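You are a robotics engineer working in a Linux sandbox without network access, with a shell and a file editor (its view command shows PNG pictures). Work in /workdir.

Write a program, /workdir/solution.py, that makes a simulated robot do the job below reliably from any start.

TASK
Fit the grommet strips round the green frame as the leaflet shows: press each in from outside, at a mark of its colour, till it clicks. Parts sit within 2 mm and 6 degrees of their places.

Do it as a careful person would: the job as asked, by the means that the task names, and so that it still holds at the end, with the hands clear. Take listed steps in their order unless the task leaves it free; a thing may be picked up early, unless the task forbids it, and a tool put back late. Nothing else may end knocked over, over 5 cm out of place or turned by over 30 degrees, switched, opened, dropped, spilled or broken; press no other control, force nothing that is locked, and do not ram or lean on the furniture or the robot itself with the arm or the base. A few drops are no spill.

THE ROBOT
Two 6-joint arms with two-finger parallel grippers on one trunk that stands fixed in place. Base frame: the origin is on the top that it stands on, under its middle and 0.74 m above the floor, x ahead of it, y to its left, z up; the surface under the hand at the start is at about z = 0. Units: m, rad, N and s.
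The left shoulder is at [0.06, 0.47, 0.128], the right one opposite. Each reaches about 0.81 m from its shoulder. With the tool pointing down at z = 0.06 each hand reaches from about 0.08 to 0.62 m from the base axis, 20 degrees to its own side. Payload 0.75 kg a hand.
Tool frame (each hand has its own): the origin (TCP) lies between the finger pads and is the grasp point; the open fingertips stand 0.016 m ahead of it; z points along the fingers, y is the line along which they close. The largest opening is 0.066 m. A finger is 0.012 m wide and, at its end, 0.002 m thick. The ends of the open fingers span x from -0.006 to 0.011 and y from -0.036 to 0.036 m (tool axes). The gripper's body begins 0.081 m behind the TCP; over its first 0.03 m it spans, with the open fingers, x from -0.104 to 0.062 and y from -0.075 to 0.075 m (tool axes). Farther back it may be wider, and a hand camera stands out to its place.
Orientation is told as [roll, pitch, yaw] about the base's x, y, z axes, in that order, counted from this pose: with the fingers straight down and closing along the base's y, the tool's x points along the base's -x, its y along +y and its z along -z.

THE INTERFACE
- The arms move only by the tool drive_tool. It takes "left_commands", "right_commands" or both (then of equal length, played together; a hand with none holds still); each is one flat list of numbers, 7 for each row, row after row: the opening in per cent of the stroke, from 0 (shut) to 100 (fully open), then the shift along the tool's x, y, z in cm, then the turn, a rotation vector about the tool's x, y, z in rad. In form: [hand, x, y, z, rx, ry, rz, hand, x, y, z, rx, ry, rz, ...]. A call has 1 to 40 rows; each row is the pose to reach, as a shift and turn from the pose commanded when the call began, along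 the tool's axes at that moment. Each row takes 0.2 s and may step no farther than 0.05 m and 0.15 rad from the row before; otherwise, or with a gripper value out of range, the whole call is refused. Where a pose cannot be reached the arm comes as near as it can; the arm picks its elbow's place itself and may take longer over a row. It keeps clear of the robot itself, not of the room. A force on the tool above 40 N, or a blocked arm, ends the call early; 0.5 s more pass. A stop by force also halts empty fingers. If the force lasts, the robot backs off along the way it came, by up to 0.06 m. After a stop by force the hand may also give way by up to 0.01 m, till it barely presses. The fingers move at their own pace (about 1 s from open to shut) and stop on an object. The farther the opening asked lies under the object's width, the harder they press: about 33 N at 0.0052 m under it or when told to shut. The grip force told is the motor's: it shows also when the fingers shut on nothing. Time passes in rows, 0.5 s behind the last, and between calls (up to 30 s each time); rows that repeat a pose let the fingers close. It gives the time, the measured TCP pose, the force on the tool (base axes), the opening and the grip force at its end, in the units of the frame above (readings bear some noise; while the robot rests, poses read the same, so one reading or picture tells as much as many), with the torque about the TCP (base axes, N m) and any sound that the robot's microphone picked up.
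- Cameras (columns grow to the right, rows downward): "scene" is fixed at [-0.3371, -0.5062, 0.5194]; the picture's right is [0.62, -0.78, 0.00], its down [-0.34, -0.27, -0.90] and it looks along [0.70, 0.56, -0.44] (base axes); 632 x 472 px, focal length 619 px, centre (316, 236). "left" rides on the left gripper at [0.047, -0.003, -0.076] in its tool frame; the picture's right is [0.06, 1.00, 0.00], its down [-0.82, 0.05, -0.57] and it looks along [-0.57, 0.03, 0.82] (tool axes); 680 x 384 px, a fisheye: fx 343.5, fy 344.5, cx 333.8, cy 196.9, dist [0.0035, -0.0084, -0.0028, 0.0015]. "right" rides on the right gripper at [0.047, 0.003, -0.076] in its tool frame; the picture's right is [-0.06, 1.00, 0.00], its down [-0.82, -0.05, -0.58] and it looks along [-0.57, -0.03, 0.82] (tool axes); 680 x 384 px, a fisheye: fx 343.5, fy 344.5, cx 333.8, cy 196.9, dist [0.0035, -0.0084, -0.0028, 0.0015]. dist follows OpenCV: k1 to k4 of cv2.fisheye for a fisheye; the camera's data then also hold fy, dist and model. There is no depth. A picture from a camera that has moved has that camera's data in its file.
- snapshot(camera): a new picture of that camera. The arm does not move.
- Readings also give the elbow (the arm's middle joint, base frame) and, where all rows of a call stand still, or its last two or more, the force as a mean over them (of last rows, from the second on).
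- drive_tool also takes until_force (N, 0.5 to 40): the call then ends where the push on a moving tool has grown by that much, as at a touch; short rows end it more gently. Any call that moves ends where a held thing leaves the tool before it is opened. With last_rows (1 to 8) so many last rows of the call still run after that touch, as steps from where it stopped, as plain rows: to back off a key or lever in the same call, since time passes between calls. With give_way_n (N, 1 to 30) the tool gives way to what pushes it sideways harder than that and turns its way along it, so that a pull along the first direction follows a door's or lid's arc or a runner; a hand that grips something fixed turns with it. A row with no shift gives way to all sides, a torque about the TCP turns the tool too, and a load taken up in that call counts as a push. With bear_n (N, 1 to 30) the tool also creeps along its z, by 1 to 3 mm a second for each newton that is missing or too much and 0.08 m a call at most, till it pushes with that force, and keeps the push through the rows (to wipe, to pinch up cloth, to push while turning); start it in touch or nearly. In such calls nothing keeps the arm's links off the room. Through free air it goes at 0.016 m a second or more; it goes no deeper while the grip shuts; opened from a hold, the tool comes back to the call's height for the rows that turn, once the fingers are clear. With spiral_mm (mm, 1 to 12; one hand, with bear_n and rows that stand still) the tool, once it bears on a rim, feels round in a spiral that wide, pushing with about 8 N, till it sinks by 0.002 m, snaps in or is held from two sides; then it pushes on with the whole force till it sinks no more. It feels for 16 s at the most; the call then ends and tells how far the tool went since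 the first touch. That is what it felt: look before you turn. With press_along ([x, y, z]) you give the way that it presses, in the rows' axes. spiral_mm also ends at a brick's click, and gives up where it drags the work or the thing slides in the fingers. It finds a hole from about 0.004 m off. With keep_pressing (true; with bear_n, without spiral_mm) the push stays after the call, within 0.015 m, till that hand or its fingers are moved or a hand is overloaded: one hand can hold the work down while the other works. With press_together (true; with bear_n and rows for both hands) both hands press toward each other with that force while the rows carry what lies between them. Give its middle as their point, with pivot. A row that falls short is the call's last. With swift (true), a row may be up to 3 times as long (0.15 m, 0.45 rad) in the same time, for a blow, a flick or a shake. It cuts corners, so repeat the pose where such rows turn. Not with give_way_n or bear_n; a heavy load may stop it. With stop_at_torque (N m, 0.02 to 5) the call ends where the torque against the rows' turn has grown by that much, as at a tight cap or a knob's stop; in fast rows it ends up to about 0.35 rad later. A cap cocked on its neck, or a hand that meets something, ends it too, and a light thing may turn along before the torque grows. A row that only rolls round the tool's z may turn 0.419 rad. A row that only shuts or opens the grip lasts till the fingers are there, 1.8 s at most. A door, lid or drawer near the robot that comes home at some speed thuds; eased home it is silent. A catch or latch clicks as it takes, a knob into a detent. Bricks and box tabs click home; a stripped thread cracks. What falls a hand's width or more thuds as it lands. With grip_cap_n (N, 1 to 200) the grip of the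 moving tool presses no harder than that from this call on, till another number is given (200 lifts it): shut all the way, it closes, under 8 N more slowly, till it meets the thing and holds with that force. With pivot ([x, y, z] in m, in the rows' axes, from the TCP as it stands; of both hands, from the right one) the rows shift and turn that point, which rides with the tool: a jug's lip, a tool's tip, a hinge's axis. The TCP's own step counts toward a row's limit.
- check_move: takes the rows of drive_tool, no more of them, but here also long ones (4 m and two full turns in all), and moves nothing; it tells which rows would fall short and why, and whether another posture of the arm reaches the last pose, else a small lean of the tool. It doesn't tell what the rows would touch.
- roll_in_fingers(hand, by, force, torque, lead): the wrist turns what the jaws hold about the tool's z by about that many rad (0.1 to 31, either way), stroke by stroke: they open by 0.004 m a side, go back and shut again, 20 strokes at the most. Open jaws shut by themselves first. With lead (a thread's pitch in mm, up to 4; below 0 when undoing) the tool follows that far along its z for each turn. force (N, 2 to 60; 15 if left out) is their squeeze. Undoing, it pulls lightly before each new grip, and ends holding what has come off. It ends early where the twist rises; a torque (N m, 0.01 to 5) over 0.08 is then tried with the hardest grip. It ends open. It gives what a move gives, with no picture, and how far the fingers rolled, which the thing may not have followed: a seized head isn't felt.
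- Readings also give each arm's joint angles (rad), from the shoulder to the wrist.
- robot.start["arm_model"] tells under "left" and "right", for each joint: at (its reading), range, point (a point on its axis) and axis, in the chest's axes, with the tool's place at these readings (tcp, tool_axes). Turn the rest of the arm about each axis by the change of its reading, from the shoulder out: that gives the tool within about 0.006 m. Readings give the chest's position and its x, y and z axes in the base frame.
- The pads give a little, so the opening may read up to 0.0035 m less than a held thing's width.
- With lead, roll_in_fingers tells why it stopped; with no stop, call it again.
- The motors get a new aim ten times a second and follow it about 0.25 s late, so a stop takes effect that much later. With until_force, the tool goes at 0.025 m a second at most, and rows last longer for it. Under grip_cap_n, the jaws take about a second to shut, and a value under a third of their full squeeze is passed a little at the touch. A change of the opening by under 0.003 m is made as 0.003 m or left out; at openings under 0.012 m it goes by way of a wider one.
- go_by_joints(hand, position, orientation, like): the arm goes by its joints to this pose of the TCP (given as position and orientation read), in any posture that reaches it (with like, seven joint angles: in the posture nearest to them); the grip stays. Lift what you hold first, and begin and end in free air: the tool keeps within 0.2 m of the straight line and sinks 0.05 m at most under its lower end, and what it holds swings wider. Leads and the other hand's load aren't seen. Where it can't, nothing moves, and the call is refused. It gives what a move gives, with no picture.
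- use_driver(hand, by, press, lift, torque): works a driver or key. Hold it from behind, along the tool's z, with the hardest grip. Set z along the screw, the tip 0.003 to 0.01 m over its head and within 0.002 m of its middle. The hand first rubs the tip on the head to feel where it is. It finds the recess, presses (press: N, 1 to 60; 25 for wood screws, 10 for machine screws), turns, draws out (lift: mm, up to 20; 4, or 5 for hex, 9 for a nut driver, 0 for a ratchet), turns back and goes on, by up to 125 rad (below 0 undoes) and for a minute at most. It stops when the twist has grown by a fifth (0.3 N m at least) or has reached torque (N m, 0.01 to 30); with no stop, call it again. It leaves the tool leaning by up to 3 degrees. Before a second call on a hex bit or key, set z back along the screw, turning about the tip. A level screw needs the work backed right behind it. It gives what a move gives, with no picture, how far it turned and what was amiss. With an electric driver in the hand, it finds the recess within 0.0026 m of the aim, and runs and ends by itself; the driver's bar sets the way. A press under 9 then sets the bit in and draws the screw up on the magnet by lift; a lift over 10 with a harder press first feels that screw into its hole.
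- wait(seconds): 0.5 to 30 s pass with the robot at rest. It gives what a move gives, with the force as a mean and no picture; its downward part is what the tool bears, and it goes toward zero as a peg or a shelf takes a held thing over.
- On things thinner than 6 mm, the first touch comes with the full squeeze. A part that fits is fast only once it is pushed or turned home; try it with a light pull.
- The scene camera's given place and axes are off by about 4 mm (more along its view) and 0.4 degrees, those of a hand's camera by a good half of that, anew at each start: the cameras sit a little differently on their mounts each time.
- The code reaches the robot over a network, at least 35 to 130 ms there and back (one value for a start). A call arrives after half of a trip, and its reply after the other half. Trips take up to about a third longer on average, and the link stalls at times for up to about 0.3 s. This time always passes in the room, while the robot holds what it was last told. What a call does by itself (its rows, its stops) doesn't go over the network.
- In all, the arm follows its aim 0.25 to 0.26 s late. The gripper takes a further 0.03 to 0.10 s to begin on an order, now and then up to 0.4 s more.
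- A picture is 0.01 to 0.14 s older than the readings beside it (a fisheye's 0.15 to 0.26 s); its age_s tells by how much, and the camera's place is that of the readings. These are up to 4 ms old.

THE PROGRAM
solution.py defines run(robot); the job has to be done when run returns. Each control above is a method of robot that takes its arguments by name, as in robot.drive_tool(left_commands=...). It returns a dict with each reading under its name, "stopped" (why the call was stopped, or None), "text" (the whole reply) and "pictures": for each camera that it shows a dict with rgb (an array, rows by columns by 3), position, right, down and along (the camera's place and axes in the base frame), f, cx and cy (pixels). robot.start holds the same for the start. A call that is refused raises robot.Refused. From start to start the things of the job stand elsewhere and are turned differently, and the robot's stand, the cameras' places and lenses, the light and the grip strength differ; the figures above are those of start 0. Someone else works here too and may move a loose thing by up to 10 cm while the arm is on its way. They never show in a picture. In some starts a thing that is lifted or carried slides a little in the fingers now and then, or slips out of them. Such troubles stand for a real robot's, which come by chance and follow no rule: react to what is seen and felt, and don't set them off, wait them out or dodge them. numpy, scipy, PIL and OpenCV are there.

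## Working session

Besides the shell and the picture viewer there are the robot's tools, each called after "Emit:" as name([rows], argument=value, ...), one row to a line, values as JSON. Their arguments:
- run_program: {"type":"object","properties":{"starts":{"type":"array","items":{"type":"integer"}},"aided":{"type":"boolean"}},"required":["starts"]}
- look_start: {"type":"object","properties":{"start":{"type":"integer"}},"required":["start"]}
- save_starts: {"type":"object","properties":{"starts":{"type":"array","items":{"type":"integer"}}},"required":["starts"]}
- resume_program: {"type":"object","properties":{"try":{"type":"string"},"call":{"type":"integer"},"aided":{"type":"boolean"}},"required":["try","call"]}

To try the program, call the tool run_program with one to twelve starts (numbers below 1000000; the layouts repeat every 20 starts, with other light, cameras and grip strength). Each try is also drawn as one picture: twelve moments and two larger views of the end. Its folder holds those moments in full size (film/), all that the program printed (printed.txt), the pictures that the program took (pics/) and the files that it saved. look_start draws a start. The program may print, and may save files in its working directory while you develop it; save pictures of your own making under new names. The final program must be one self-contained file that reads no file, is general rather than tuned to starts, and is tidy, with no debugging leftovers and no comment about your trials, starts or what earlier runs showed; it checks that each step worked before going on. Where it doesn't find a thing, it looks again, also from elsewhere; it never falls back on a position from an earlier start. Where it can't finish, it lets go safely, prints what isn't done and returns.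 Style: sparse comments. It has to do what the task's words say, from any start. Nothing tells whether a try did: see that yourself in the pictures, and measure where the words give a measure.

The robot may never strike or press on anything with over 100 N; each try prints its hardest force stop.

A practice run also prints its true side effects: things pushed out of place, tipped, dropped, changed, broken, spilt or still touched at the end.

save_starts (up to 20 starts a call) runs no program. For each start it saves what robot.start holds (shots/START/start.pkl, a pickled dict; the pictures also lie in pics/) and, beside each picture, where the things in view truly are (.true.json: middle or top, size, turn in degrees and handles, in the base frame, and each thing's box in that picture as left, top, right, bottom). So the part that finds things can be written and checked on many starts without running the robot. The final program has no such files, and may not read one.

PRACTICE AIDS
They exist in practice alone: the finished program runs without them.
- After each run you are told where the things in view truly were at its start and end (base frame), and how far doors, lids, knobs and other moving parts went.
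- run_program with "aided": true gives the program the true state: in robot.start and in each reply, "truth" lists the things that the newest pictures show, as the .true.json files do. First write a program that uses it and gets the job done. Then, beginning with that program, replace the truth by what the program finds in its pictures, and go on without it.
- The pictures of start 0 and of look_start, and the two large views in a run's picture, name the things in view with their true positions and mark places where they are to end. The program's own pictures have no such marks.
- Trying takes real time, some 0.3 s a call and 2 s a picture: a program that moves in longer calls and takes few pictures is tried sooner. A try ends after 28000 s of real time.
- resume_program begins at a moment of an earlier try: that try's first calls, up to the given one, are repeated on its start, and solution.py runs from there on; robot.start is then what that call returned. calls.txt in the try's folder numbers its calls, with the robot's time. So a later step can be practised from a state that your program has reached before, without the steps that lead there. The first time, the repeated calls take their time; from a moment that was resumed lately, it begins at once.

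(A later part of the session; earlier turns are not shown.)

```bash
cd /workdir; cat src/b_vision.py
```

```text
# ---------------------------------------------------------------- pictures

def greenness(rgb):
    return (rgb[..., 1] - np.maximum(rgb[..., 0], rgb[..., 2])) / (rgb.mean(-1) + 20)


def redness(rgb):
    return (rgb[..., 0] - 1.25 * rgb[..., 1]) / (rgb.mean(-1) + 15)


def yellowness(rgb):
    return 1.6 * (0.62 * np.minimum(rgb[..., 0], rgb[..., 1]) - rgb[..., 2]) / (rgb.mean(-1) + 15)


def darkness(rgb):
    return -0.8 * np.log(np.maximum(rgb[..., :2].max(-1), 0) + 15)


def blackness(rgb):
    return darkness(rgb) - 0.8 * np.ptp(rgb, axis=-1) / (np.maximum(rgb.mean(-1), 0) + 15)


TINT = {RED: redness, YELLOW: yellowness, BLACK: blackness}
CLEAR, SURE, FAINT, DOUBTFUL = 0.72, 0.6, 0.47, 0.42  # likenesses of a strip


class Picture:
    def __init__(self, data):
        self.rgb = np.asarray(data["rgb"], np.float32)
        self.size = np.array(self.rgb.shape[1::-1])
        self.focal = np.array([data["f"], data["fy"]])
        self.centre = np.array([data["cx"], data["cy"]])
        self.lens = np.r_[np.asarray(data["dist"])[::-1], 1.0]
        self.read_pose = pose(np.asarray(data["position"]) * 1000,
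                              orthonormal([data["right"], data["down"], data["along"]]))
        self.fingers = np.zeros(self.rgb.shape[:2], np.uint8)

    def mask_fingers(self, T, opening):
        front, back = finger_outline(opening, np.linspace(90, 0, 10), np.linspace(0, 40, 5))
        for side, border in ((1, self.size[0]), (-1, 0)):
            uv = self.project(T, np.vstack([front, back]) * [1, side, 1])
            outline = np.vstack([uv, [border, uv[-1, 1]], [border, self.size[1]]])
            cv2.fillPoly(self.fingers, [np.round(outline).astype(np.int32)], 1)
        self.fingers = cv2.dilate(self.fingers, np.ones((5, 5)))

    def project(self, T, points):
        P = apply(T, points)
        radius = np.hypot(P[..., 0], P[..., 1]) + 1e-9
        angle = np.minimum(np.arctan2(radius, P[..., 2]), 1.4)
        scale = angle * np.polyval(self.lens, angle ** 2) / radius
        return P[..., :2] * scale[..., None] * self.focal + self.centre

    def ray(self, uv):
        flat = (uv - self.centre) / self.focal
        angle = seen = np.linalg.norm(flat, axis=-1, keepdims=True) + 1e-9
        for _ in range(5):
            angle = seen / np.polyval(self.lens, angle ** 2)
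        return np.concatenate([flat * np.sin(angle) / seen, np.cos(angle)], -1)

    def shows(self, uv, margin=6):
        return ((uv > margin) & (uv < self.size - 1 - margin)).all(-1)

    def lookup(self, image, uv):
        u, v = np.moveaxis(np.clip(np.round(uv), 0, self.size - 1).astype(int), -1, 0)
        return image[v, u]

    def normals(self, T, points, tangents):
        uv = self.project(T, points)
        along = unit(self.project(T, points + 0.1 * tangents) - uv)
        return uv, np.c_[-along[:, 1], along[:, 0]]

    def edges(self, uv, normal, reach, tint, step):
        """Where the tint falls off along each normal, to a fraction of a pixel (nan: nowhere)."""
        if not len(uv):
            return np.zeros(0)
        offsets = np.arange(-reach - 3, reach + 3.01, 0.5)
        line = uv[:, None] + offsets[:, None] * normal[:, None]
        aside = 0.6 * normal[:, None, ::-1] * [-1, 1]
        profile = sum(cv2.remap(self.rgb, (line + k * aside).astype(np.float32), None, cv2.INTER_CUBIC,
                                borderMode=cv2.BORDER_REPLICATE) for k in (-1, 0, 1)) / 3
        level = tint(profile)
        fall = (level[:, :-6] - level[:, 6:])[:, 3:-3]
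        at = fall.argmax(1) + 6
        window = profile[np.arange(len(uv))[:, None], at[:, None] + np.arange(-5, 6)]
        inner, outer = window[:, :2].mean(1), window[:, -2:].mean(1)
        # Only the part of the change that shading cannot make counts, unless one side is black.
        axis = outer - inner * ((outer * inner).sum(1) / ((inner ** 2).sum(1) + 1))[:, None]
        black = (outer.max(1) < 0.45 * inner.max(1)) | (tint in (darkness, blackness))
        axis[black] = (outer - inner)[black]
        mix = ((window - inner[:, None]) * axis[:, None]).sum(-1)
        mix = np.clip(mix / (((outer - inner) * axis).sum(1)[:, None] + 1e-6), -0.2, 1.2)
        found = offsets[at] + 2 - (mix[:, 1:-2] + mix[:, 2:-1]).sum(1) / 4
        return np.where((fall.max(1) > step) & (np.linalg.norm(axis, axis=1) > 10), found, np.nan)

    def spots(self, T, points, tangents, reach, hidden, weight):
        """Two rows of a fit for each small dark spot on a long surface: along it and across it."""
        uv, across = self.normals(T, points, tangents)
        along = across[:, ::-1] * [1, -1]
        found = np.full((len(uv), 2), np.nan)
        for i, point in enumerate(points):
            size = 2.6 * self.focal[0] / np.linalg.norm(apply(T, point))
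            b, a = np.meshgrid(*(np.arange(-int(2 * r), int(2 * r) + 1) / 2
                                 for r in (reach + 4, reach + 2.5 * size)), indexing="ij")
            pixels = (uv[i] + a[..., None] * along[i] + b[..., None] * across[i]).astype(np.float32)
            patch = cv2.remap(self.rgb, pixels, None, cv2.INTER_CUBIC, borderMode=cv2.BORDER_REPLICATE)
            patch = cv2.GaussianBlur(patch.max(-1), (0, 0), 1.2) + 10
            depth = 1 - patch / cv2.morphologyEx(patch, cv2.MORPH_CLOSE, np.ones((1, int(4 * size) | 1)))
            depth *= self.lookup(hidden, pixels) == 0
            peak = np.argmax(depth * (np.maximum(np.abs(a), np.abs(b)) <= reach))
            labels = ndimage.label(depth > 0.5 * depth.flat[peak])[0]
            mass = (depth - 0.5 * depth.flat[peak]) * (labels == labels.flat[peak])
            if depth.flat[peak] > 0.25 and np.ptp(b[mass > 0]) < 1.3 * size:
                found[i] = np.array([(mass * a).sum(), (mass * b).sum()]) / mass.sum()
        return (np.tile(points, (2, 1)), np.tile(uv, (2, 1)), np.vstack([along, across]),
                found.T.ravel(), np.repeat([2 * weight, weight], len(uv)))

    def draw_strip(self, canvas, T, kind, corner=0, zoom=1, plate=1):
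        plates, pegs = SHAPE[kind].pieces(inverse(T)[:3, 3])
        for group, value in ((plates, plate), (pegs, 1)):
            for piece in (self.project(T, group) - corner + 0.5) * zoom - 0.5:
                cv2.fillConvexPoly(canvas, cv2.convexHull((piece * 16).astype(np.int32)), value, 8, 4)
        return canvas


class Fit:
    """A model's pose in a picture, drawn to the edges found and held by a prior covariance.

    `measure(T, reach)` gives model points, their pixels, normals, edge offsets and weights.
    """

    def __init__(self, picture, guess, prior, measure, reaches, start=np.zeros(6)):
        self.change, stiffness = start.copy(), np.linalg.inv(prior)
        for reach in reaches:
            points, uv, normal, offset, weight = measure(guess @ from_vector(self.change), reach)
            expected, seen = weight.sum(), np.isfinite(offset)
            points, normal, weight = points[seen], normal[seen], weight[seen]
            target = (uv[seen] * normal).sum(1) + offset[seen]

            def miss(change):
                return (picture.project(guess @ from_vector(change), points) * normal).sum(1) - target

            error = miss(self.change)
            slope = np.array([(miss(self.change + d) - error) / d.sum()
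                              for d in np.diag([0.02] * 3 + [2e-4] * 3)]).T
            step = np.zeros(6)
            for scale in np.geomspace(reach, reach / 5, 8):
                trust = weight / (1 + ((error + slope @ step) / scale) ** 2)
                self.information = slope.T @ (slope * trust[:, None])
                step = -np.linalg.solve(self.information + stiffness,
                                        slope.T @ (trust * error) + stiffness @ self.change)
            self.change = self.change + step
        self.pose = guess @ from_vector(self.change)
        self.support = weight[np.abs(error + slope @ step) < 0.9].sum()
        self.share = self.support / max(expected, 1)
        self.surprise = self.change @ stiffness @ self.change


def spread(*sigmas):
    return np.diag(np.square(sigmas))


def finger_outline(opening, front, back):
    """Points at these heights on a finger's two edges, about the point midway between the fingertips."""
    return (np.c_[-TIP_HALF_WIDTH - np.tan(FRONT_SLOPE) * front, opening / 2 + 0.1 * front, -front],
            np.c_[TIP_HALF_WIDTH + 0.21 * back, opening / 2 + 2 + 0.4 * back, -back])


def finger_edges(picture, T, reach):
    height = np.linspace(2, 22, 12)
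    end = np.outer(np.linspace(-3.6, 3.6, 8), X) + Y * STROKE / 2
    points = np.vstack([end, *finger_outline(STROKE, height, height)])
    tangents = np.repeat([[-1, 0, 0], [-np.tan(FRONT_SLOPE), 0.1, -1], [-0.21, -0.4, 1]], [8, 12, 12], 0)
    points, tangents = np.vstack([points, points * [1, -1, 1]]), np.vstack([tangents, tangents * [-1, 1, -1]])
    uv, normal = picture.normals(T, points, tangents)
    return points, uv, normal, picture.edges(uv, normal, reach, darkness, 0.35), np.full(len(uv), 2.0)


# ---------------------------------------------------------------- seeing the frame

def search_frame(picture, camera):
    """The frame's rough pose from its outline in a view from above, or None."""
    cell = 3.0
    grid = np.mgrid[-40:720:cell, -420:620:cell].transpose(1, 2, 0)
    uv = picture.project(inverse(camera), np.dstack([grid, np.full(grid.shape[:2], FRAME_HEIGHT)]))
    green = (picture.lookup(greenness(picture.rgb), uv) > 0.11) & picture.shows(uv, 1)
    green = green.astype(np.float32)
    line = np.vstack([RING.line[::10], np.outer(np.arange(122, 210, 3.0), Y)])
    best = (0.0, None)
    for yaw in np.arange(-np.pi, np.pi, 0.087):
        template = np.zeros((151, 151), np.float32)
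        template[tuple(np.round((line @ turned(yaw).T)[:, :2] / cell + 75).astype(int).T)] = 1
        template = cv2.GaussianBlur(template, (0, 0), 1.8) - cv2.GaussianBlur(template, (0, 0), 6)
        _, score, _, (j, i) = cv2.minMaxLoc(cv2.filter2D(green, -1, template, borderType=cv2.BORDER_CONSTANT))
        best = max(best, (score, pose([*grid[i, j], FRAME_HEIGHT], turned(yaw))), key=lambda b: b[0])
    return best[1] if best[0] > 25 else None


def pull_to_green(picture, guess, prior):
    """A change of the frame's pose that lays its centre line on the green pixels."""
    green = ndimage.binary_closing(greenness(picture.rgb) > 0.11, iterations=2)
    gap = ndimage.distance_transform_edt(~green) - ndimage.distance_transform_edt(green)
    gap = cv2.GaussianBlur(gap.astype(np.float32), (0, 0), 1.5)
    line = np.vstack([RING.line[::8], np.outer(np.arange(130, 195, 3.0), Y)])
    change, stiffness = np.zeros(6), np.linalg.inv(prior)
    for scale in np.geomspace(20, 2, 18):
        T = guess @ from_vector(change)
        uv = picture.project(T, line)
        points = line[picture.shows(uv) & (picture.lookup(picture.fingers, uv) == 0)]
        depth = 2.5 * picture.focal[0] / np.linalg.norm(apply(T, points), axis=1)

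        def miss(x):
            u, v = picture.project(guess @ from_vector(x), points).T
            return np.maximum(ndimage.map_coordinates(gap, [v, u], order=1, mode="nearest") + depth, 0)

        error = miss(change)
        slope = np.array([(miss(change + d) - miss(change - d)) / (2 * d.sum())
                          for d in np.diag([0.2] * 3 + [0.002] * 3)]).T
        trust = 0.1 / (1 + (error / scale) ** 2)
        change = change - np.linalg.solve(slope.T @ (slope * trust[:, None]) + stiffness,
                                          slope.T @ (trust * error) + stiffness @ change)
    return change


def frame_edges(picture, hidden, T, reach):
    """The head's outline, the ends of its marks and the eyelets under the marks."""
    eye = inverse(T)[:3, 3]
    arc = np.arange(-RING.half_round + 1, RING.half_round, 1.0)
    close = np.linalg.norm(RING.at(arc)[0] - eye, axis=1) < 150
    arc = arc[(np.abs(arc) > 14) & (close | (np.arange(len(arc)) % 2 == 0))]
    centre, tangent, out = RING.at(arc)
    marked = (np.abs(arc[:, None] - RING.mark_arcs) < RING.mark_halves + 2).any(1)
    holed = np.abs(np.abs(arc) % PITCH - PITCH / 2) < 3
    distance = np.linalg.norm(centre - eye, axis=1)
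    gap = 2.5 + 1.3 * picture.focal[0] / distance
    found = []
    for side in (1, -1):
        points = RING.outline(arc, side, eye)
        uv, normal = picture.normals(T, points, tangent)

        def beyond(others):
            return ((uv - picture.project(T, others)) * normal).sum(1)

        normal *= np.sign(beyond(centre))[:, None]
        usable = ~(marked & (beyond(centre + Z * RING.mark_height) < gap + 0.5))
        usable &= ~(holed & (np.minimum(beyond(centre + 4 * out), beyond(centre - 5 * out)) < gap))
        # A wall that is seen at a grazing angle mirrors the table.
        grazing = np.abs(side * (unit(eye - centre) * out).sum(1) - 0.19) < 0.17
        usable &= (picture.lookup(hidden, uv + 2 * normal) == 0) & ~(grazing & (distance < 150))
        found.append((points, uv, normal, usable, reach, 1.0))
    for end, across in itertools.product((1, -1), (0.0, 0.8)):
        centre, tangent, out = RING.at(RING.mark_arcs + end * RING.mark_halves)
        points = centre + Z * RING.mark_height + across * out
        uv = picture.project(T, points)
        normal = unit(picture.project(T, points - end * 0.3 * tangent) - uv)
        view = unit(eye - points)
        usable = (view[:, 2] > 0.45) & (np.linalg.norm(points - eye, axis=1) < 260)
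        found.append((points, uv, normal, usable, 2 * reach, 3.0))
    parts = []
    for points, uv, normal, usable, span, weight in found:
        usable &= picture.shows(uv) & (picture.lookup(hidden, uv) == 0)
        points, uv, normal = points[usable], uv[usable], normal[usable]
        offset = picture.edges(uv, normal, span, greenness, 0.07)
        parts.append((points, uv, normal, offset, np.full(len(uv), weight)))
    centre, tangent, out = RING.at(RING.eyelet_arcs)
    points = centre + RING.eyelet_depth * out
    uv = picture.project(T, points)
    usable = ((np.linalg.norm(points - eye, axis=1) < 165) & ((unit(eye - points) * out).sum(1) > 0.25)
              & picture.shows(uv, 20) & (picture.lookup(cv2.dilate(hidden, np.ones((9, 9))), uv) == 0))
    parts.append(picture.spots(T, points[usable], tangent[usable], 2 * reach, hidden, 3.0))
    return [np.concatenate(column) for column in zip(*parts)]


def frame_fit(picture, hidden, guess, prior, thorough):
    """The frame's pose in the picture, or None; if thorough, it is also sought a little aside."""
    def fit(start, reaches=(5, 3, 2)):
        return Fit(picture, guess, prior, lambda T, reach: frame_edges(picture, hidden, T, reach), reaches, start)

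    def merit(fit):
        return fit.support * fit.share ** 2 * (fit.surprise < 40)

    best = fit(np.zeros(6))
    if best.share < 0.85 and np.trace(prior[:3, :3]) > 9:
        best = max(best, fit(pull_to_green(picture, guess, prior), (7, 5, 3, 2, 2)), key=merit)
    if best.share < 0.85 and thorough:
        starts = [np.r_[x, y, 0, 0, 0, 0] for x, y in itertools.product((-6, -3, 0, 3, 6), repeat=2)]
        best = max([best] + [fit(start, (5, 3, 2, 2)) for start in starts], key=merit)
    sound = best.share > min(0.7, 0.5 + best.surprise / 30) and best.support > 9 and best.surprise < 40
    return best if sound else None


# ---------------------------------------------------------------- seeing strips

class StripView:
    """A strip of one kind in a picture: held, or resting and with `up` known in the camera's axes."""

    def __init__(self, picture, kind, up=None):
        self.picture, self.kind, self.shape = picture, kind, SHAPE[kind]
        self.up, self.held = up, up is None

    def plate(self, T):
        """How much the plate counts; a black one shines where it stands upright under the camera."""
        if self.kind != BLACK or self.held:
            return 1.0
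        return 0.5 if -unit(T[:3, 3]) @ self.up > 0.9 and T[:3, 2] @ self.up > 0.98 else 1.0

    def silhouette(self, T, margin, zoom):
        uv = self.picture.project(T, self.shape.corners)
        corner = np.floor(uv.min(0)) - margin
        canvas = np.zeros((uv.max(0) + margin - corner).astype(int)[::-1] * zoom, np.float32)
        return self.picture.draw_strip(canvas, T, self.kind, corner, zoom, self.plate(T)), corner

    def edges(self, T, reach):
        picture, eye = self.picture, inverse(T)[:3, 3]
        points, tangents = self.shape.edges(eye, not self.held)
        uv, normal = picture.normals(T, points, tangents)
        mask, corner = self.silhouette(T, 8, 4)

        def covered(pixels):
            u, v = np.clip((pixels - corner + 0.5) * 4, 0, np.array(mask.shape[::-1]) - 1).astype(int).T
            return mask[v, u] > 0

        normal[covered(uv + 0.8 * normal)] *= -1
        aside = normal[:, ::-1] * [-1, 1]
        usable = (picture.shows(uv) & covered(uv - 2.5 * normal) & ~covered(uv + 0.8 * normal)
                  & ~covered(uv + 3 * normal + aside) & ~covered(uv + 3 * normal - aside))
        points, uv, normal = points[usable], uv[usable], normal[usable]
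        weight = np.where(self.shape.on_peg(points), 3.0, 3 * self.plate(T) ** 2)
        rows = points, uv, normal, picture.edges(uv, normal, reach, TINT[self.kind], 0.16), weight
        dots = self.shape.roots - X * THICKNESS
        if not self.held or unit(eye - dots[0])[0] > -0.4:
            return rows
        spots = picture.spots(T, dots, np.tile(Y, (self.kind, 1)), reach, np.zeros_like(picture.fingers),
                              3.0 if self.kind == BLACK else 12.0)
        return [np.concatenate(column) for column in zip(rows, spots)]

    def fit(self, guess, prior):
        return Fit(self.picture, guess, prior, self.edges, (4, 3, 2, 2))

    def match(self, level, blur, T, search):
        """Slides the silhouette over the tint image; gives the likeness and the shifted pose."""
        mask, corner = self.silhouette(T, 6, 3)
        template = cv2.resize(mask, None, fx=1 / 3, fy=1 / 3, interpolation=cv2.INTER_AREA)
        template -= cv2.GaussianBlur(template, (0, 0), blur, borderType=cv2.BORDER_CONSTANT)
        if self.held:
            trim = 7 + int(0.08 * template.shape[1])
            template, corner = template[:, trim:-trim], corner + [trim, 0]
        size = np.array(template.shape[::-1]) + 2 * search
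        region = cv2.getRectSubPix(level, tuple(map(int, size)), tuple(corner - search + (size - 1) / 2))
        _, score, _, at = cv2.minMaxLoc(cv2.matchTemplate(region, template, cv2.TM_CCOEFF_NORMED))
        uv = self.picture.project(T, np.zeros(3)) + at - search
        return score, pose(self.picture.ray(uv) * np.linalg.norm(T[:3, 3]), T[:3, :3])

    def search(self, seeds, reach, prior):
        """Fits the most promising of the seed poses; gives each fit with its likeness."""
        level, seen = TINT[self.kind](self.picture.rgb), np.float32(self.picture.fingers == 0)
        blur = (3.5 if self.kind == BLACK else 9.0) * self.picture.focal[0] / np.linalg.norm(seeds[0][:3, 3])
        shading = cv2.GaussianBlur(level * seen, (0, 0), blur) / (cv2.GaussianBlur(seen, (0, 0), blur) + 1e-6)
        level = (level - shading) * seen
        matches = sorted((self.match(level, blur, T, reach) for T in seeds), key=lambda match: -match[0])
        fits = [self.fit(T, prior(T)) for _, T in matches[:5]]
        return [(self.match(level, blur, fit.pose, 1)[0], fit) for fit in fits]


def strip_blobs(picture, camera, kind):
    """Places near the table where the picture shows a patch of this strip's colour and size."""
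    level = cv2.GaussianBlur({**TINT, BLACK: darkness}[kind](picture.rgb), (0, 0), 0.8)
    width = int(20 * picture.focal[0] / camera[2, 3]) | 1
    raised = cv2.morphologyEx(level, cv2.MORPH_TOPHAT, np.ones((width, width)))
    if kind == RED:
        mask = level > 0.42
    elif kind == YELLOW:
        mask = (raised > 0.24) & (level > 0.1) & (picture.fingers == 0)
    else:
        mask = (raised > 0.45) & (np.abs(redness(picture.rgb)) < 0.45) & (picture.fingers == 0)
    _, _, stats, centres = cv2.connectedComponentsWithStats(mask.astype(np.uint8))
    places = []
    for (_, _, w, h, area), uv in zip(stats[1:], centres[1:]):
        ray = camera[:3, :3] @ picture.ray(uv)
        if ray[2] > -0.55 or not picture.shows(uv, 10):
            continue
        distance = (10 - camera[2, 3]) / ray[2]
        pixel = distance / picture.focal[0]
        if 28 * kind < area * pixel ** 2 < 170 * kind and max(w, h) * pixel < 2 * HALF_LENGTH[kind] + 16:
            places.append(camera[:3, 3] + distance * ray)
    return places


def resting_strip(picture, camera, kind, place, heading, search):
    """Pose and likeness of a strip that lies near this place in one of the ways that it can lie."""
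    def prior(T):
        up = np.outer((camera @ T)[2, :3], (camera @ T)[2, :3])
        return linalg.block_diag(16 * np.eye(3) - 7 * up, 0.015 ** 2 * np.eye(3) + 0.01 * up)

    seeds = [inverse(camera) @ pose(place, turned(heading + turn, pitch))
             for pitch in (UPRIGHT, ON_PEGS, ON_BACK) for turn in np.arange(24) * np.pi / 12]
    score, fit = max(StripView(picture, kind, camera[2, :3]).search(seeds, search, prior),
                     key=lambda r: r[0] + 0.35 * r[1].share - 0.06 * abs((camera @ r[1].pose)[2, 0]))
    strip = camera @ fit.pose
    return strip, min(score, 0.25 + fit.share) * (-8 < strip[2, 3] < 28)
```

```bash
cd /workdir; cat src/d_arm.py; python3 - <<'E'
import ast,re
s=open('solution.py').read()
t=ast.parse(s)
names=set()
for n in ast.walk(t):
    if isinstance(n,(ast.FunctionDef,ast.ClassDef)): names.add(n.name)
    elif isinstance(n,ast.Name) and isinstance(n.ctx,ast.Store): names.add(n.id)
    elif isinstance(n,ast.Attribute) and isinstance(n.ctx,ast.Store): names.add(n.attr)
    elif isinstance(n,ast.arg): names.add(n.arg)
print([n for n in names if len(re.findall(r'\b'+re.escape(n)+r'\b',s))<2])
E
```

```text
# ---------------------------------------------------------------- the arms

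class Belief:
    """Kalman filter on where the frame is and on how each arm differs from its readings."""

    OFFSET, LOCAL, SAG, MOUNT = slice(0, 6), slice(6, 12), slice(12, 14), slice(14, 17)
    LOCAL_SIGMA = np.array([1.2, 1.5, 2.0, 4.0, 4.0, 4.0]) * 1e-3
    FRAME = slice(34, 37)

    def __init__(self):
        arm = np.r_[0.015, 0.02, 0.025, 0.045, 0.045, 0.045, self.LOCAL_SIGMA, 0.002, 0.002, 1.5, 1.5, 2.5]
        self.state = np.zeros(37)
        self.covariance = spread(*arm, *arm, 0, 0, 0)

    def frame(self, state=None):
        x, y, yaw = (self.state if state is None else state)[self.FRAME]
        return pose([x, y, FRAME_HEIGHT], turned(yaw))

    def place_frame(self, T):
        self.state[self.FRAME] = T[0, 3], T[1, 3], angle_about(Z, X, T[:3, 0])
        self.covariance[self.FRAME] = self.covariance[:, self.FRAME] = 0
        self.loosen_frame(30)

    def loosened(self, mm):
        return self.covariance + linalg.block_diag(np.zeros((34, 34)), spread(mm, mm, mm / 250))

    def loosen_frame(self, mm):
        self.covariance = self.loosened(mm)

    def forget_local(self, first, moved):
        """The part of an arm's error that the model leaves out fades as the arm moves on."""
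        keep = 0.97 * np.exp(-np.linalg.norm(moved * [4, 4, 3, 1, 1, 0.7]))
        rows = np.arange(first + self.LOCAL.start, first + self.LOCAL.stop)
        self.state[rows] *= keep
        self.covariance[rows] *= keep
        self.covariance[:, rows] *= keep
        self.covariance[rows, rows] += (1 - keep ** 2) * self.LOCAL_SIGMA ** 2

    def slope(self, view):
        back = inverse(view(self.state))
        return np.array([to_vector(back @ view(self.state + d)) / 1e-4 for d in np.eye(37) * 1e-4]).T

    def absorb(self, view, slope, fit):
        cross = self.covariance @ slope.T
        prior = slope @ cross
        for _ in range(3):
            self.state = self.state + cross @ np.linalg.solve(prior, to_vector(inverse(view(self.state)) @ fit.pose))
        self.covariance -= cross @ np.linalg.solve(np.eye(6) + fit.information @ prior, fit.information) @ cross.T
        self.covariance = (self.covariance + self.covariance.T) / 2


class Arm:
    """One arm. Goals are true poses of the point midway between the fingertips, in tool axes."""

    TRAVEL_HEIGHT = FRAME_HEIGHT + 45
    TIP = pose([3, 0, 16])
    STIFFNESS = np.array([75, 280, 220, 75, 100, 20]) * 1e3  # of the joints, in N mm for each rad

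    def __init__(self, robot, side, belief):
        self.robot, self.side, self.belief = robot, side, belief
        self.first = 0 if side == "left" else 17
        self.chain = Chain(robot.start, side)
        self.reply = robot.start
        self.aim = self.read_tool()
        self.opening = STROKE
        picture = Picture(robot.start["pictures"][side])
        self.read_mount = inverse(self.aim) @ picture.read_pose
        self.tip_in_camera = inverse(self.read_mount) @ self.TIP
        self.knows_fingertips = False
        self.find_fingertips(picture)
        self.last_looked = self.joints()
        self.droop = np.zeros(2)  # of shoulder and elbow, for each N m
        self.load, self.gripped, self.held = None, None, None
        self.parked = False
        self.clicked = False

    def read_tool(self):
        roll, pitch, yaw = self.reply[self.side + "_orientation"]
        return pose(np.array(self.reply[self.side + "_position"]) * 1000, downward(yaw, pitch, roll))

    def joints(self):
        return self.chain.inverse(self.read_tool())

    def width(self):
        return self.reply[self.side + "_gripper_width"] * 1000

    def errors(self, moments, state=None):
        """What has to be added to the joints' readings, and the fingertips' pose on the tool."""
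        own = (self.belief.state if state is None else state)[self.first:self.first + 17]
        change = own[Belief.OFFSET] + own[Belief.LOCAL]
        change[1:3] += own[Belief.SAG] * (moments - [7.0, 3.8])
        return change, shifted(self.TIP, own[Belief.MOUNT])

    def tip(self, q=None, moments=None, state=None):
        q = self.joints() if q is None else q
        change, tip = self.errors(self.chain.moments(q) if moments is None else moments, state)
        return self.chain.forward(q + change) @ tip

    def readings_for(self, goal):
        true = self.chain.inverse(goal @ inverse(self.errors(np.zeros(2))[1]))
        q = true - self.errors(self.chain.moments(true))[0]
        return wrap(true - self.errors(self.chain.moments(q))[0]), true[2]

    def solve(self, goal, spare=0.0):
        """Joint readings that put the fingertips at the goal, or None if no angle is left to spare."""
        q, elbow = self.readings_for(goal)
        to_stops = min((q - self.chain.limits[:, 0]).min(), (self.chain.limits[:, 1] - q).min()) - 0.03
        to_straight = min(q[2], elbow + 0.08) - self.chain.straight - 0.26
        return q if min(2 * to_stops, to_straight, 1.57 - abs(q[3]), q[4] - 0.18) > spare else None

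    def reach(self, goal):
        q = self.solve(goal)
        if q is None:
            raise Trouble(f"the {self.side} arm cannot reach its goal")
        return q

    def near(self, goal, leeway=8):
        """For a point on the way, which may move toward the shoulder."""
        inward = unit((self.chain.shoulder - goal[:3, 3]) * [1, 1, 0])
        for distance in np.arange(0, leeway + 1, 4):
            q = self.solve(shifted(goal, inward * distance))
            if q is not None:
                return q
        q = np.clip(self.readings_for(goal)[0], *(self.chain.limits + [0.03, -0.03]).T)
        q[2] = max(q[2], self.chain.straight + 0.2)
        return q

    def play(self, q):
        """How far each joint trails its command for friction."""
        return np.array([4.0, 1.7 * self.chain.moments(q)[0], 5.0, 2.0, 1.2, 4.0]) * 1e-3

    def drive(self, aims, step=30.0, hold=1):
        """Commands the joints through these aims, with at most `step` to a row."""
        q, poses = self.chain.inverse(self.aim), []
        for aim in aims:
            aim = aim + np.r_[0, self.droop * self.chain.moments(aim), 0, 0, 0]
            move = to_vector(inverse(self.chain.forward(q)) @ self.chain.forward(aim))
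            rows = int(max(np.linalg.norm(move[:3]) / step, np.linalg.norm(move[3:]) / 0.125,
                           np.abs(aim - q).max() / 0.125)) + 1
            poses += [self.chain.forward(q + (aim - q) * (i + 1) / rows) for i in range(rows)]
            q = aim
        self.parked = False
        self.send(poses + poses[-1:] * hold)

    def send(self, poses):
        while poses:
            rows, last = [], self.aim
            while poses and len(rows) < 7 * 40:
                move = to_vector(inverse(self.aim) @ poses[0])
                if np.linalg.norm(move[3:]) > 2.6:
                    break
                rows += [self.opening / STROKE * 100, *move[:3] / 10, *move[3:]]
                last = poses.pop(0)
            self.call(self.robot.drive_tool, last, **{self.side + "_commands": [float(v) for v in rows]})

    def call(self, control, aim, **arguments):
        """Makes a move; the next one counts from `aim` if it was reached, else from the measured pose."""
        try:
            self.reply = control(**arguments)
        except self.robot.Refused as refusal:
            raise Trouble(f"a move was refused ({refusal})") from refusal
        reached = aim is not None and not self.reply["stopped"] and "out of reach" not in self.reply["text"]
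        self.aim = aim if reached else self.read_tool()
        self.clicked |= any(word in str(self.reply.get("heard")) for word in ("snap", "click"))
        if self.reply["stopped"]:
            raise Trouble(self.reply["stopped"])

    def bend_elbow(self):
        """Brings an arm that is stretched out, or bent the other way, into the posture reckoned with."""
        read = np.array(self.reply[self.side + "_joint angles"])[Chain.joints]
        if read[2] < self.chain.straight + 0.13 or np.abs(wrap(read - self.joints())).max() > 0.2:
            here = self.read_tool()
            outward, yaw = (here[:3, 3] - self.chain.shoulder) * [1, 1, 0], angle_about(Z, X, -here[:3, 0])
            place = self.chain.shoulder * [1, 1, 0] + unit(outward) * min(np.linalg.norm(outward), 450) + Z * 240
            like = np.insert(self.chain.inverse(pose(place, downward(yaw))), 2, 0)
            self.call(self.robot.go_by_joints, None, hand=self.side, position=(place / 1000).tolist(),
                      orientation=[0.0, 0.0, float(yaw)], like=like.tolist())

    def grip(self, opening):
        self.opening = opening
        self.send([self.aim] * 5)

    def grips(self, strip):
        """Whether the opening fits the strip's length; the pads give a little."""
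        return abs(self.width() + 1 - strip.span) < 2.5

    def follow(self, path, trim=0.0, step=30.0):
        """Moves the joints through the path, taking up their play at every turn."""
        q, sides, aims = self.joints(), np.zeros(6), []
        for goal in path:
            ahead = np.where(np.abs(goal - q) > 1e-3, np.sign(goal - q), sides)
            if (ahead != sides).any():
                aims.append(q + ahead * self.play(q) + trim)
            aims.append(goal + ahead * self.play(goal) + trim)
            q, sides = goal, ahead
        self.drive(aims, step)

    def vertical(self, T, heights):
        """Joint path over the pose; above the frame it may give way toward the shoulder."""
        return [self.near(shifted(T, Z * (z - T[2, 3])), 200 if z > FRAME_HEIGHT + 30 else 8) for z in heights]

    def lift(self, height):
        here = self.tip()
        if here[2, 3] < height - 3:
            self.follow(self.vertical(here, steps(here[2, 3], height)))

    def travel(self, goal, height=TRAVEL_HEIGHT):
        """Up, across and down."""
        self.bend_elbow()
        here = self.tip()
        start, end = max(height, here[2, 3]), max(height, goal[2, 3])
        up = self.vertical(here, steps(here[2, 3], start))
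        down = self.vertical(goal, np.r_[end, steps(end, goal[2, 3])])
        a, b = self.tip(up[-1])[:3, 3], self.tip(down[0])[:3, 3]
        across = []
        for part in steps(0, 1, 1 / (1 + max(np.linalg.norm(b - a) / 60, np.abs(down[0] - up[-1]).max() / 0.5)))[:-1]:
            q = up[-1] + (down[0] - up[-1]) * part
            straight = self.solve(pose(a + (b - a) * part, self.tip(q)[:3, :3]))
            across.append(straight if straight is not None and np.abs(straight - q).max() < 0.8 else q)
        self.follow(up + across + down)
        short = np.clip((down[-1] - self.joints())[1:3], -0.03, 0.03)
        self.droop = np.clip(self.droop + 0.3 * short / (self.chain.moments(down[-1]) + 1), -0.004, 0.004)

    def park(self):
        if not self.parked:
            inward = -np.sign(self.chain.shoulder[1])
            self.travel(pose(self.chain.shoulder * [1, 1, 0] + [230, 150 * inward, 190], downward(0.9 * inward)))
            self.parked = True

    def picture(self):
        """A new picture, and the camera's true pose as a function of the belief's state."""
        picture = Picture(self.robot.snapshot(camera=self.side)["pictures"][self.side])
        if not self.knows_fingertips and self.opening == STROKE:
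            self.find_fingertips(picture)
        picture.mask_fingers(self.tip_in_camera, self.width())
        q = self.chain.inverse(picture.read_pose @ inverse(self.read_mount))
        self.belief.forget_local(self.first, q - self.last_looked)
        self.last_looked, moments = q, self.chain.moments(q)
        return picture, lambda state=None: self.tip(q, moments, state) @ inverse(self.tip_in_camera)

    def find_fingertips(self, picture):
        fit = Fit(picture, self.tip_in_camera, spread(3, 3, 3, 0.005, 0.005, 0.005),
                  lambda T, reach: finger_edges(picture, T, reach), (22, 12, 6, 3, 2))
        if fit.share > 0.8:
            self.tip_in_camera, self.knows_fingertips = fit.pose, True


def steps(start, end, size=25.0):
    return np.linspace(start, end, int(abs(end - start) / size) + 2)[1:]


class Approach:
    """Keeps the joints on one side of their play along a short way, and learns how far they fall short."""

    def __init__(self, arm, start, end):
        self.arm, self.way = arm, unit((end - start)[:3, 3])
        q = arm.reach(end)
        run = (q - arm.near(start)) * 10 / np.linalg.norm((end - start)[:3, 3])
        self.sides = np.where(run < 0, -1.0, 1.0)
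        self.run = self.sides * np.maximum(np.abs(run), arm.play(q) + 0.003)
        self.trim, self.passes = np.zeros(6), 0

    def learn(self, q, gain):
        self.trim = self.trim + gain * np.clip(q - self.arm.joints(), -0.03, 0.03)

    def come(self, goal):
        """Backs off and comes to the goal again."""
        q = self.arm.reach(goal)
        self.arm.follow([q - self.run, q], self.trim, step=6.0)
        self.learn(q, (1.0, 0.7, 0.45, 0.35)[min(self.passes, 3)])
        self.passes += 1

    def miss(self, goal, points=np.zeros((1, 3))):
        """How far these points of the hand are off the line of approach; along it counts a quarter."""
        off = apply(self.arm.tip(), points) - apply(goal, points)
        return np.linalg.norm(off - 0.75 * np.outer(off @ self.way, self.way), axis=1).max()

    def settle(self, goal, tolerance):
        for _ in range(4):
            if self.passes and self.miss(goal) < tolerance:
                break
            self.come(goal)

    def advance(self, goal):
        """Goes on to the goal; gives the distance that is left."""
        q = self.arm.reach(goal)
        self.arm.drive([q + self.sides * self.arm.play(q) + self.trim], step=4.0)
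        return (goal - self.arm.tip())[:3, 3] @ self.way

    def press(self, goal, force, rise=0.0):
        """Leans on toward the goal with this force along the way, and works up or down by `rise`."""
        arm, raised = self.arm, shifted(goal, Z * rise)
        q = arm.reach(raised)
        sides = np.sign(q - arm.reach(shifted(goal, -self.way * 0.7))) if rise else self.sides
        bent = arm.chain.levers(q, goal[:3, 3]) @ self.way * force / arm.STIFFNESS
        arm.drive([q + sides * arm.play(q) + self.trim + bent], step=4.0, hold=2)
        return (goal - arm.tip())[:3, 3] @ self.way

    def relax(self):
        """Takes the load off every joint where it stands."""
        self.arm.drive([self.arm.joints() + self.trim], step=4.0)

    def land(self, goal):
        """Goes on to the goal, and comes again while the fingertips are off it."""
        self.advance(goal)
        self.learn(self.arm.reach(goal), 0.5)
        for _ in range(4):
            if (np.abs(apply(inverse(goal), self.arm.tip()[:3, 3])) < [0.9, 2.0, 1.1]).all():
                return
            self.come(goal)


[]
```

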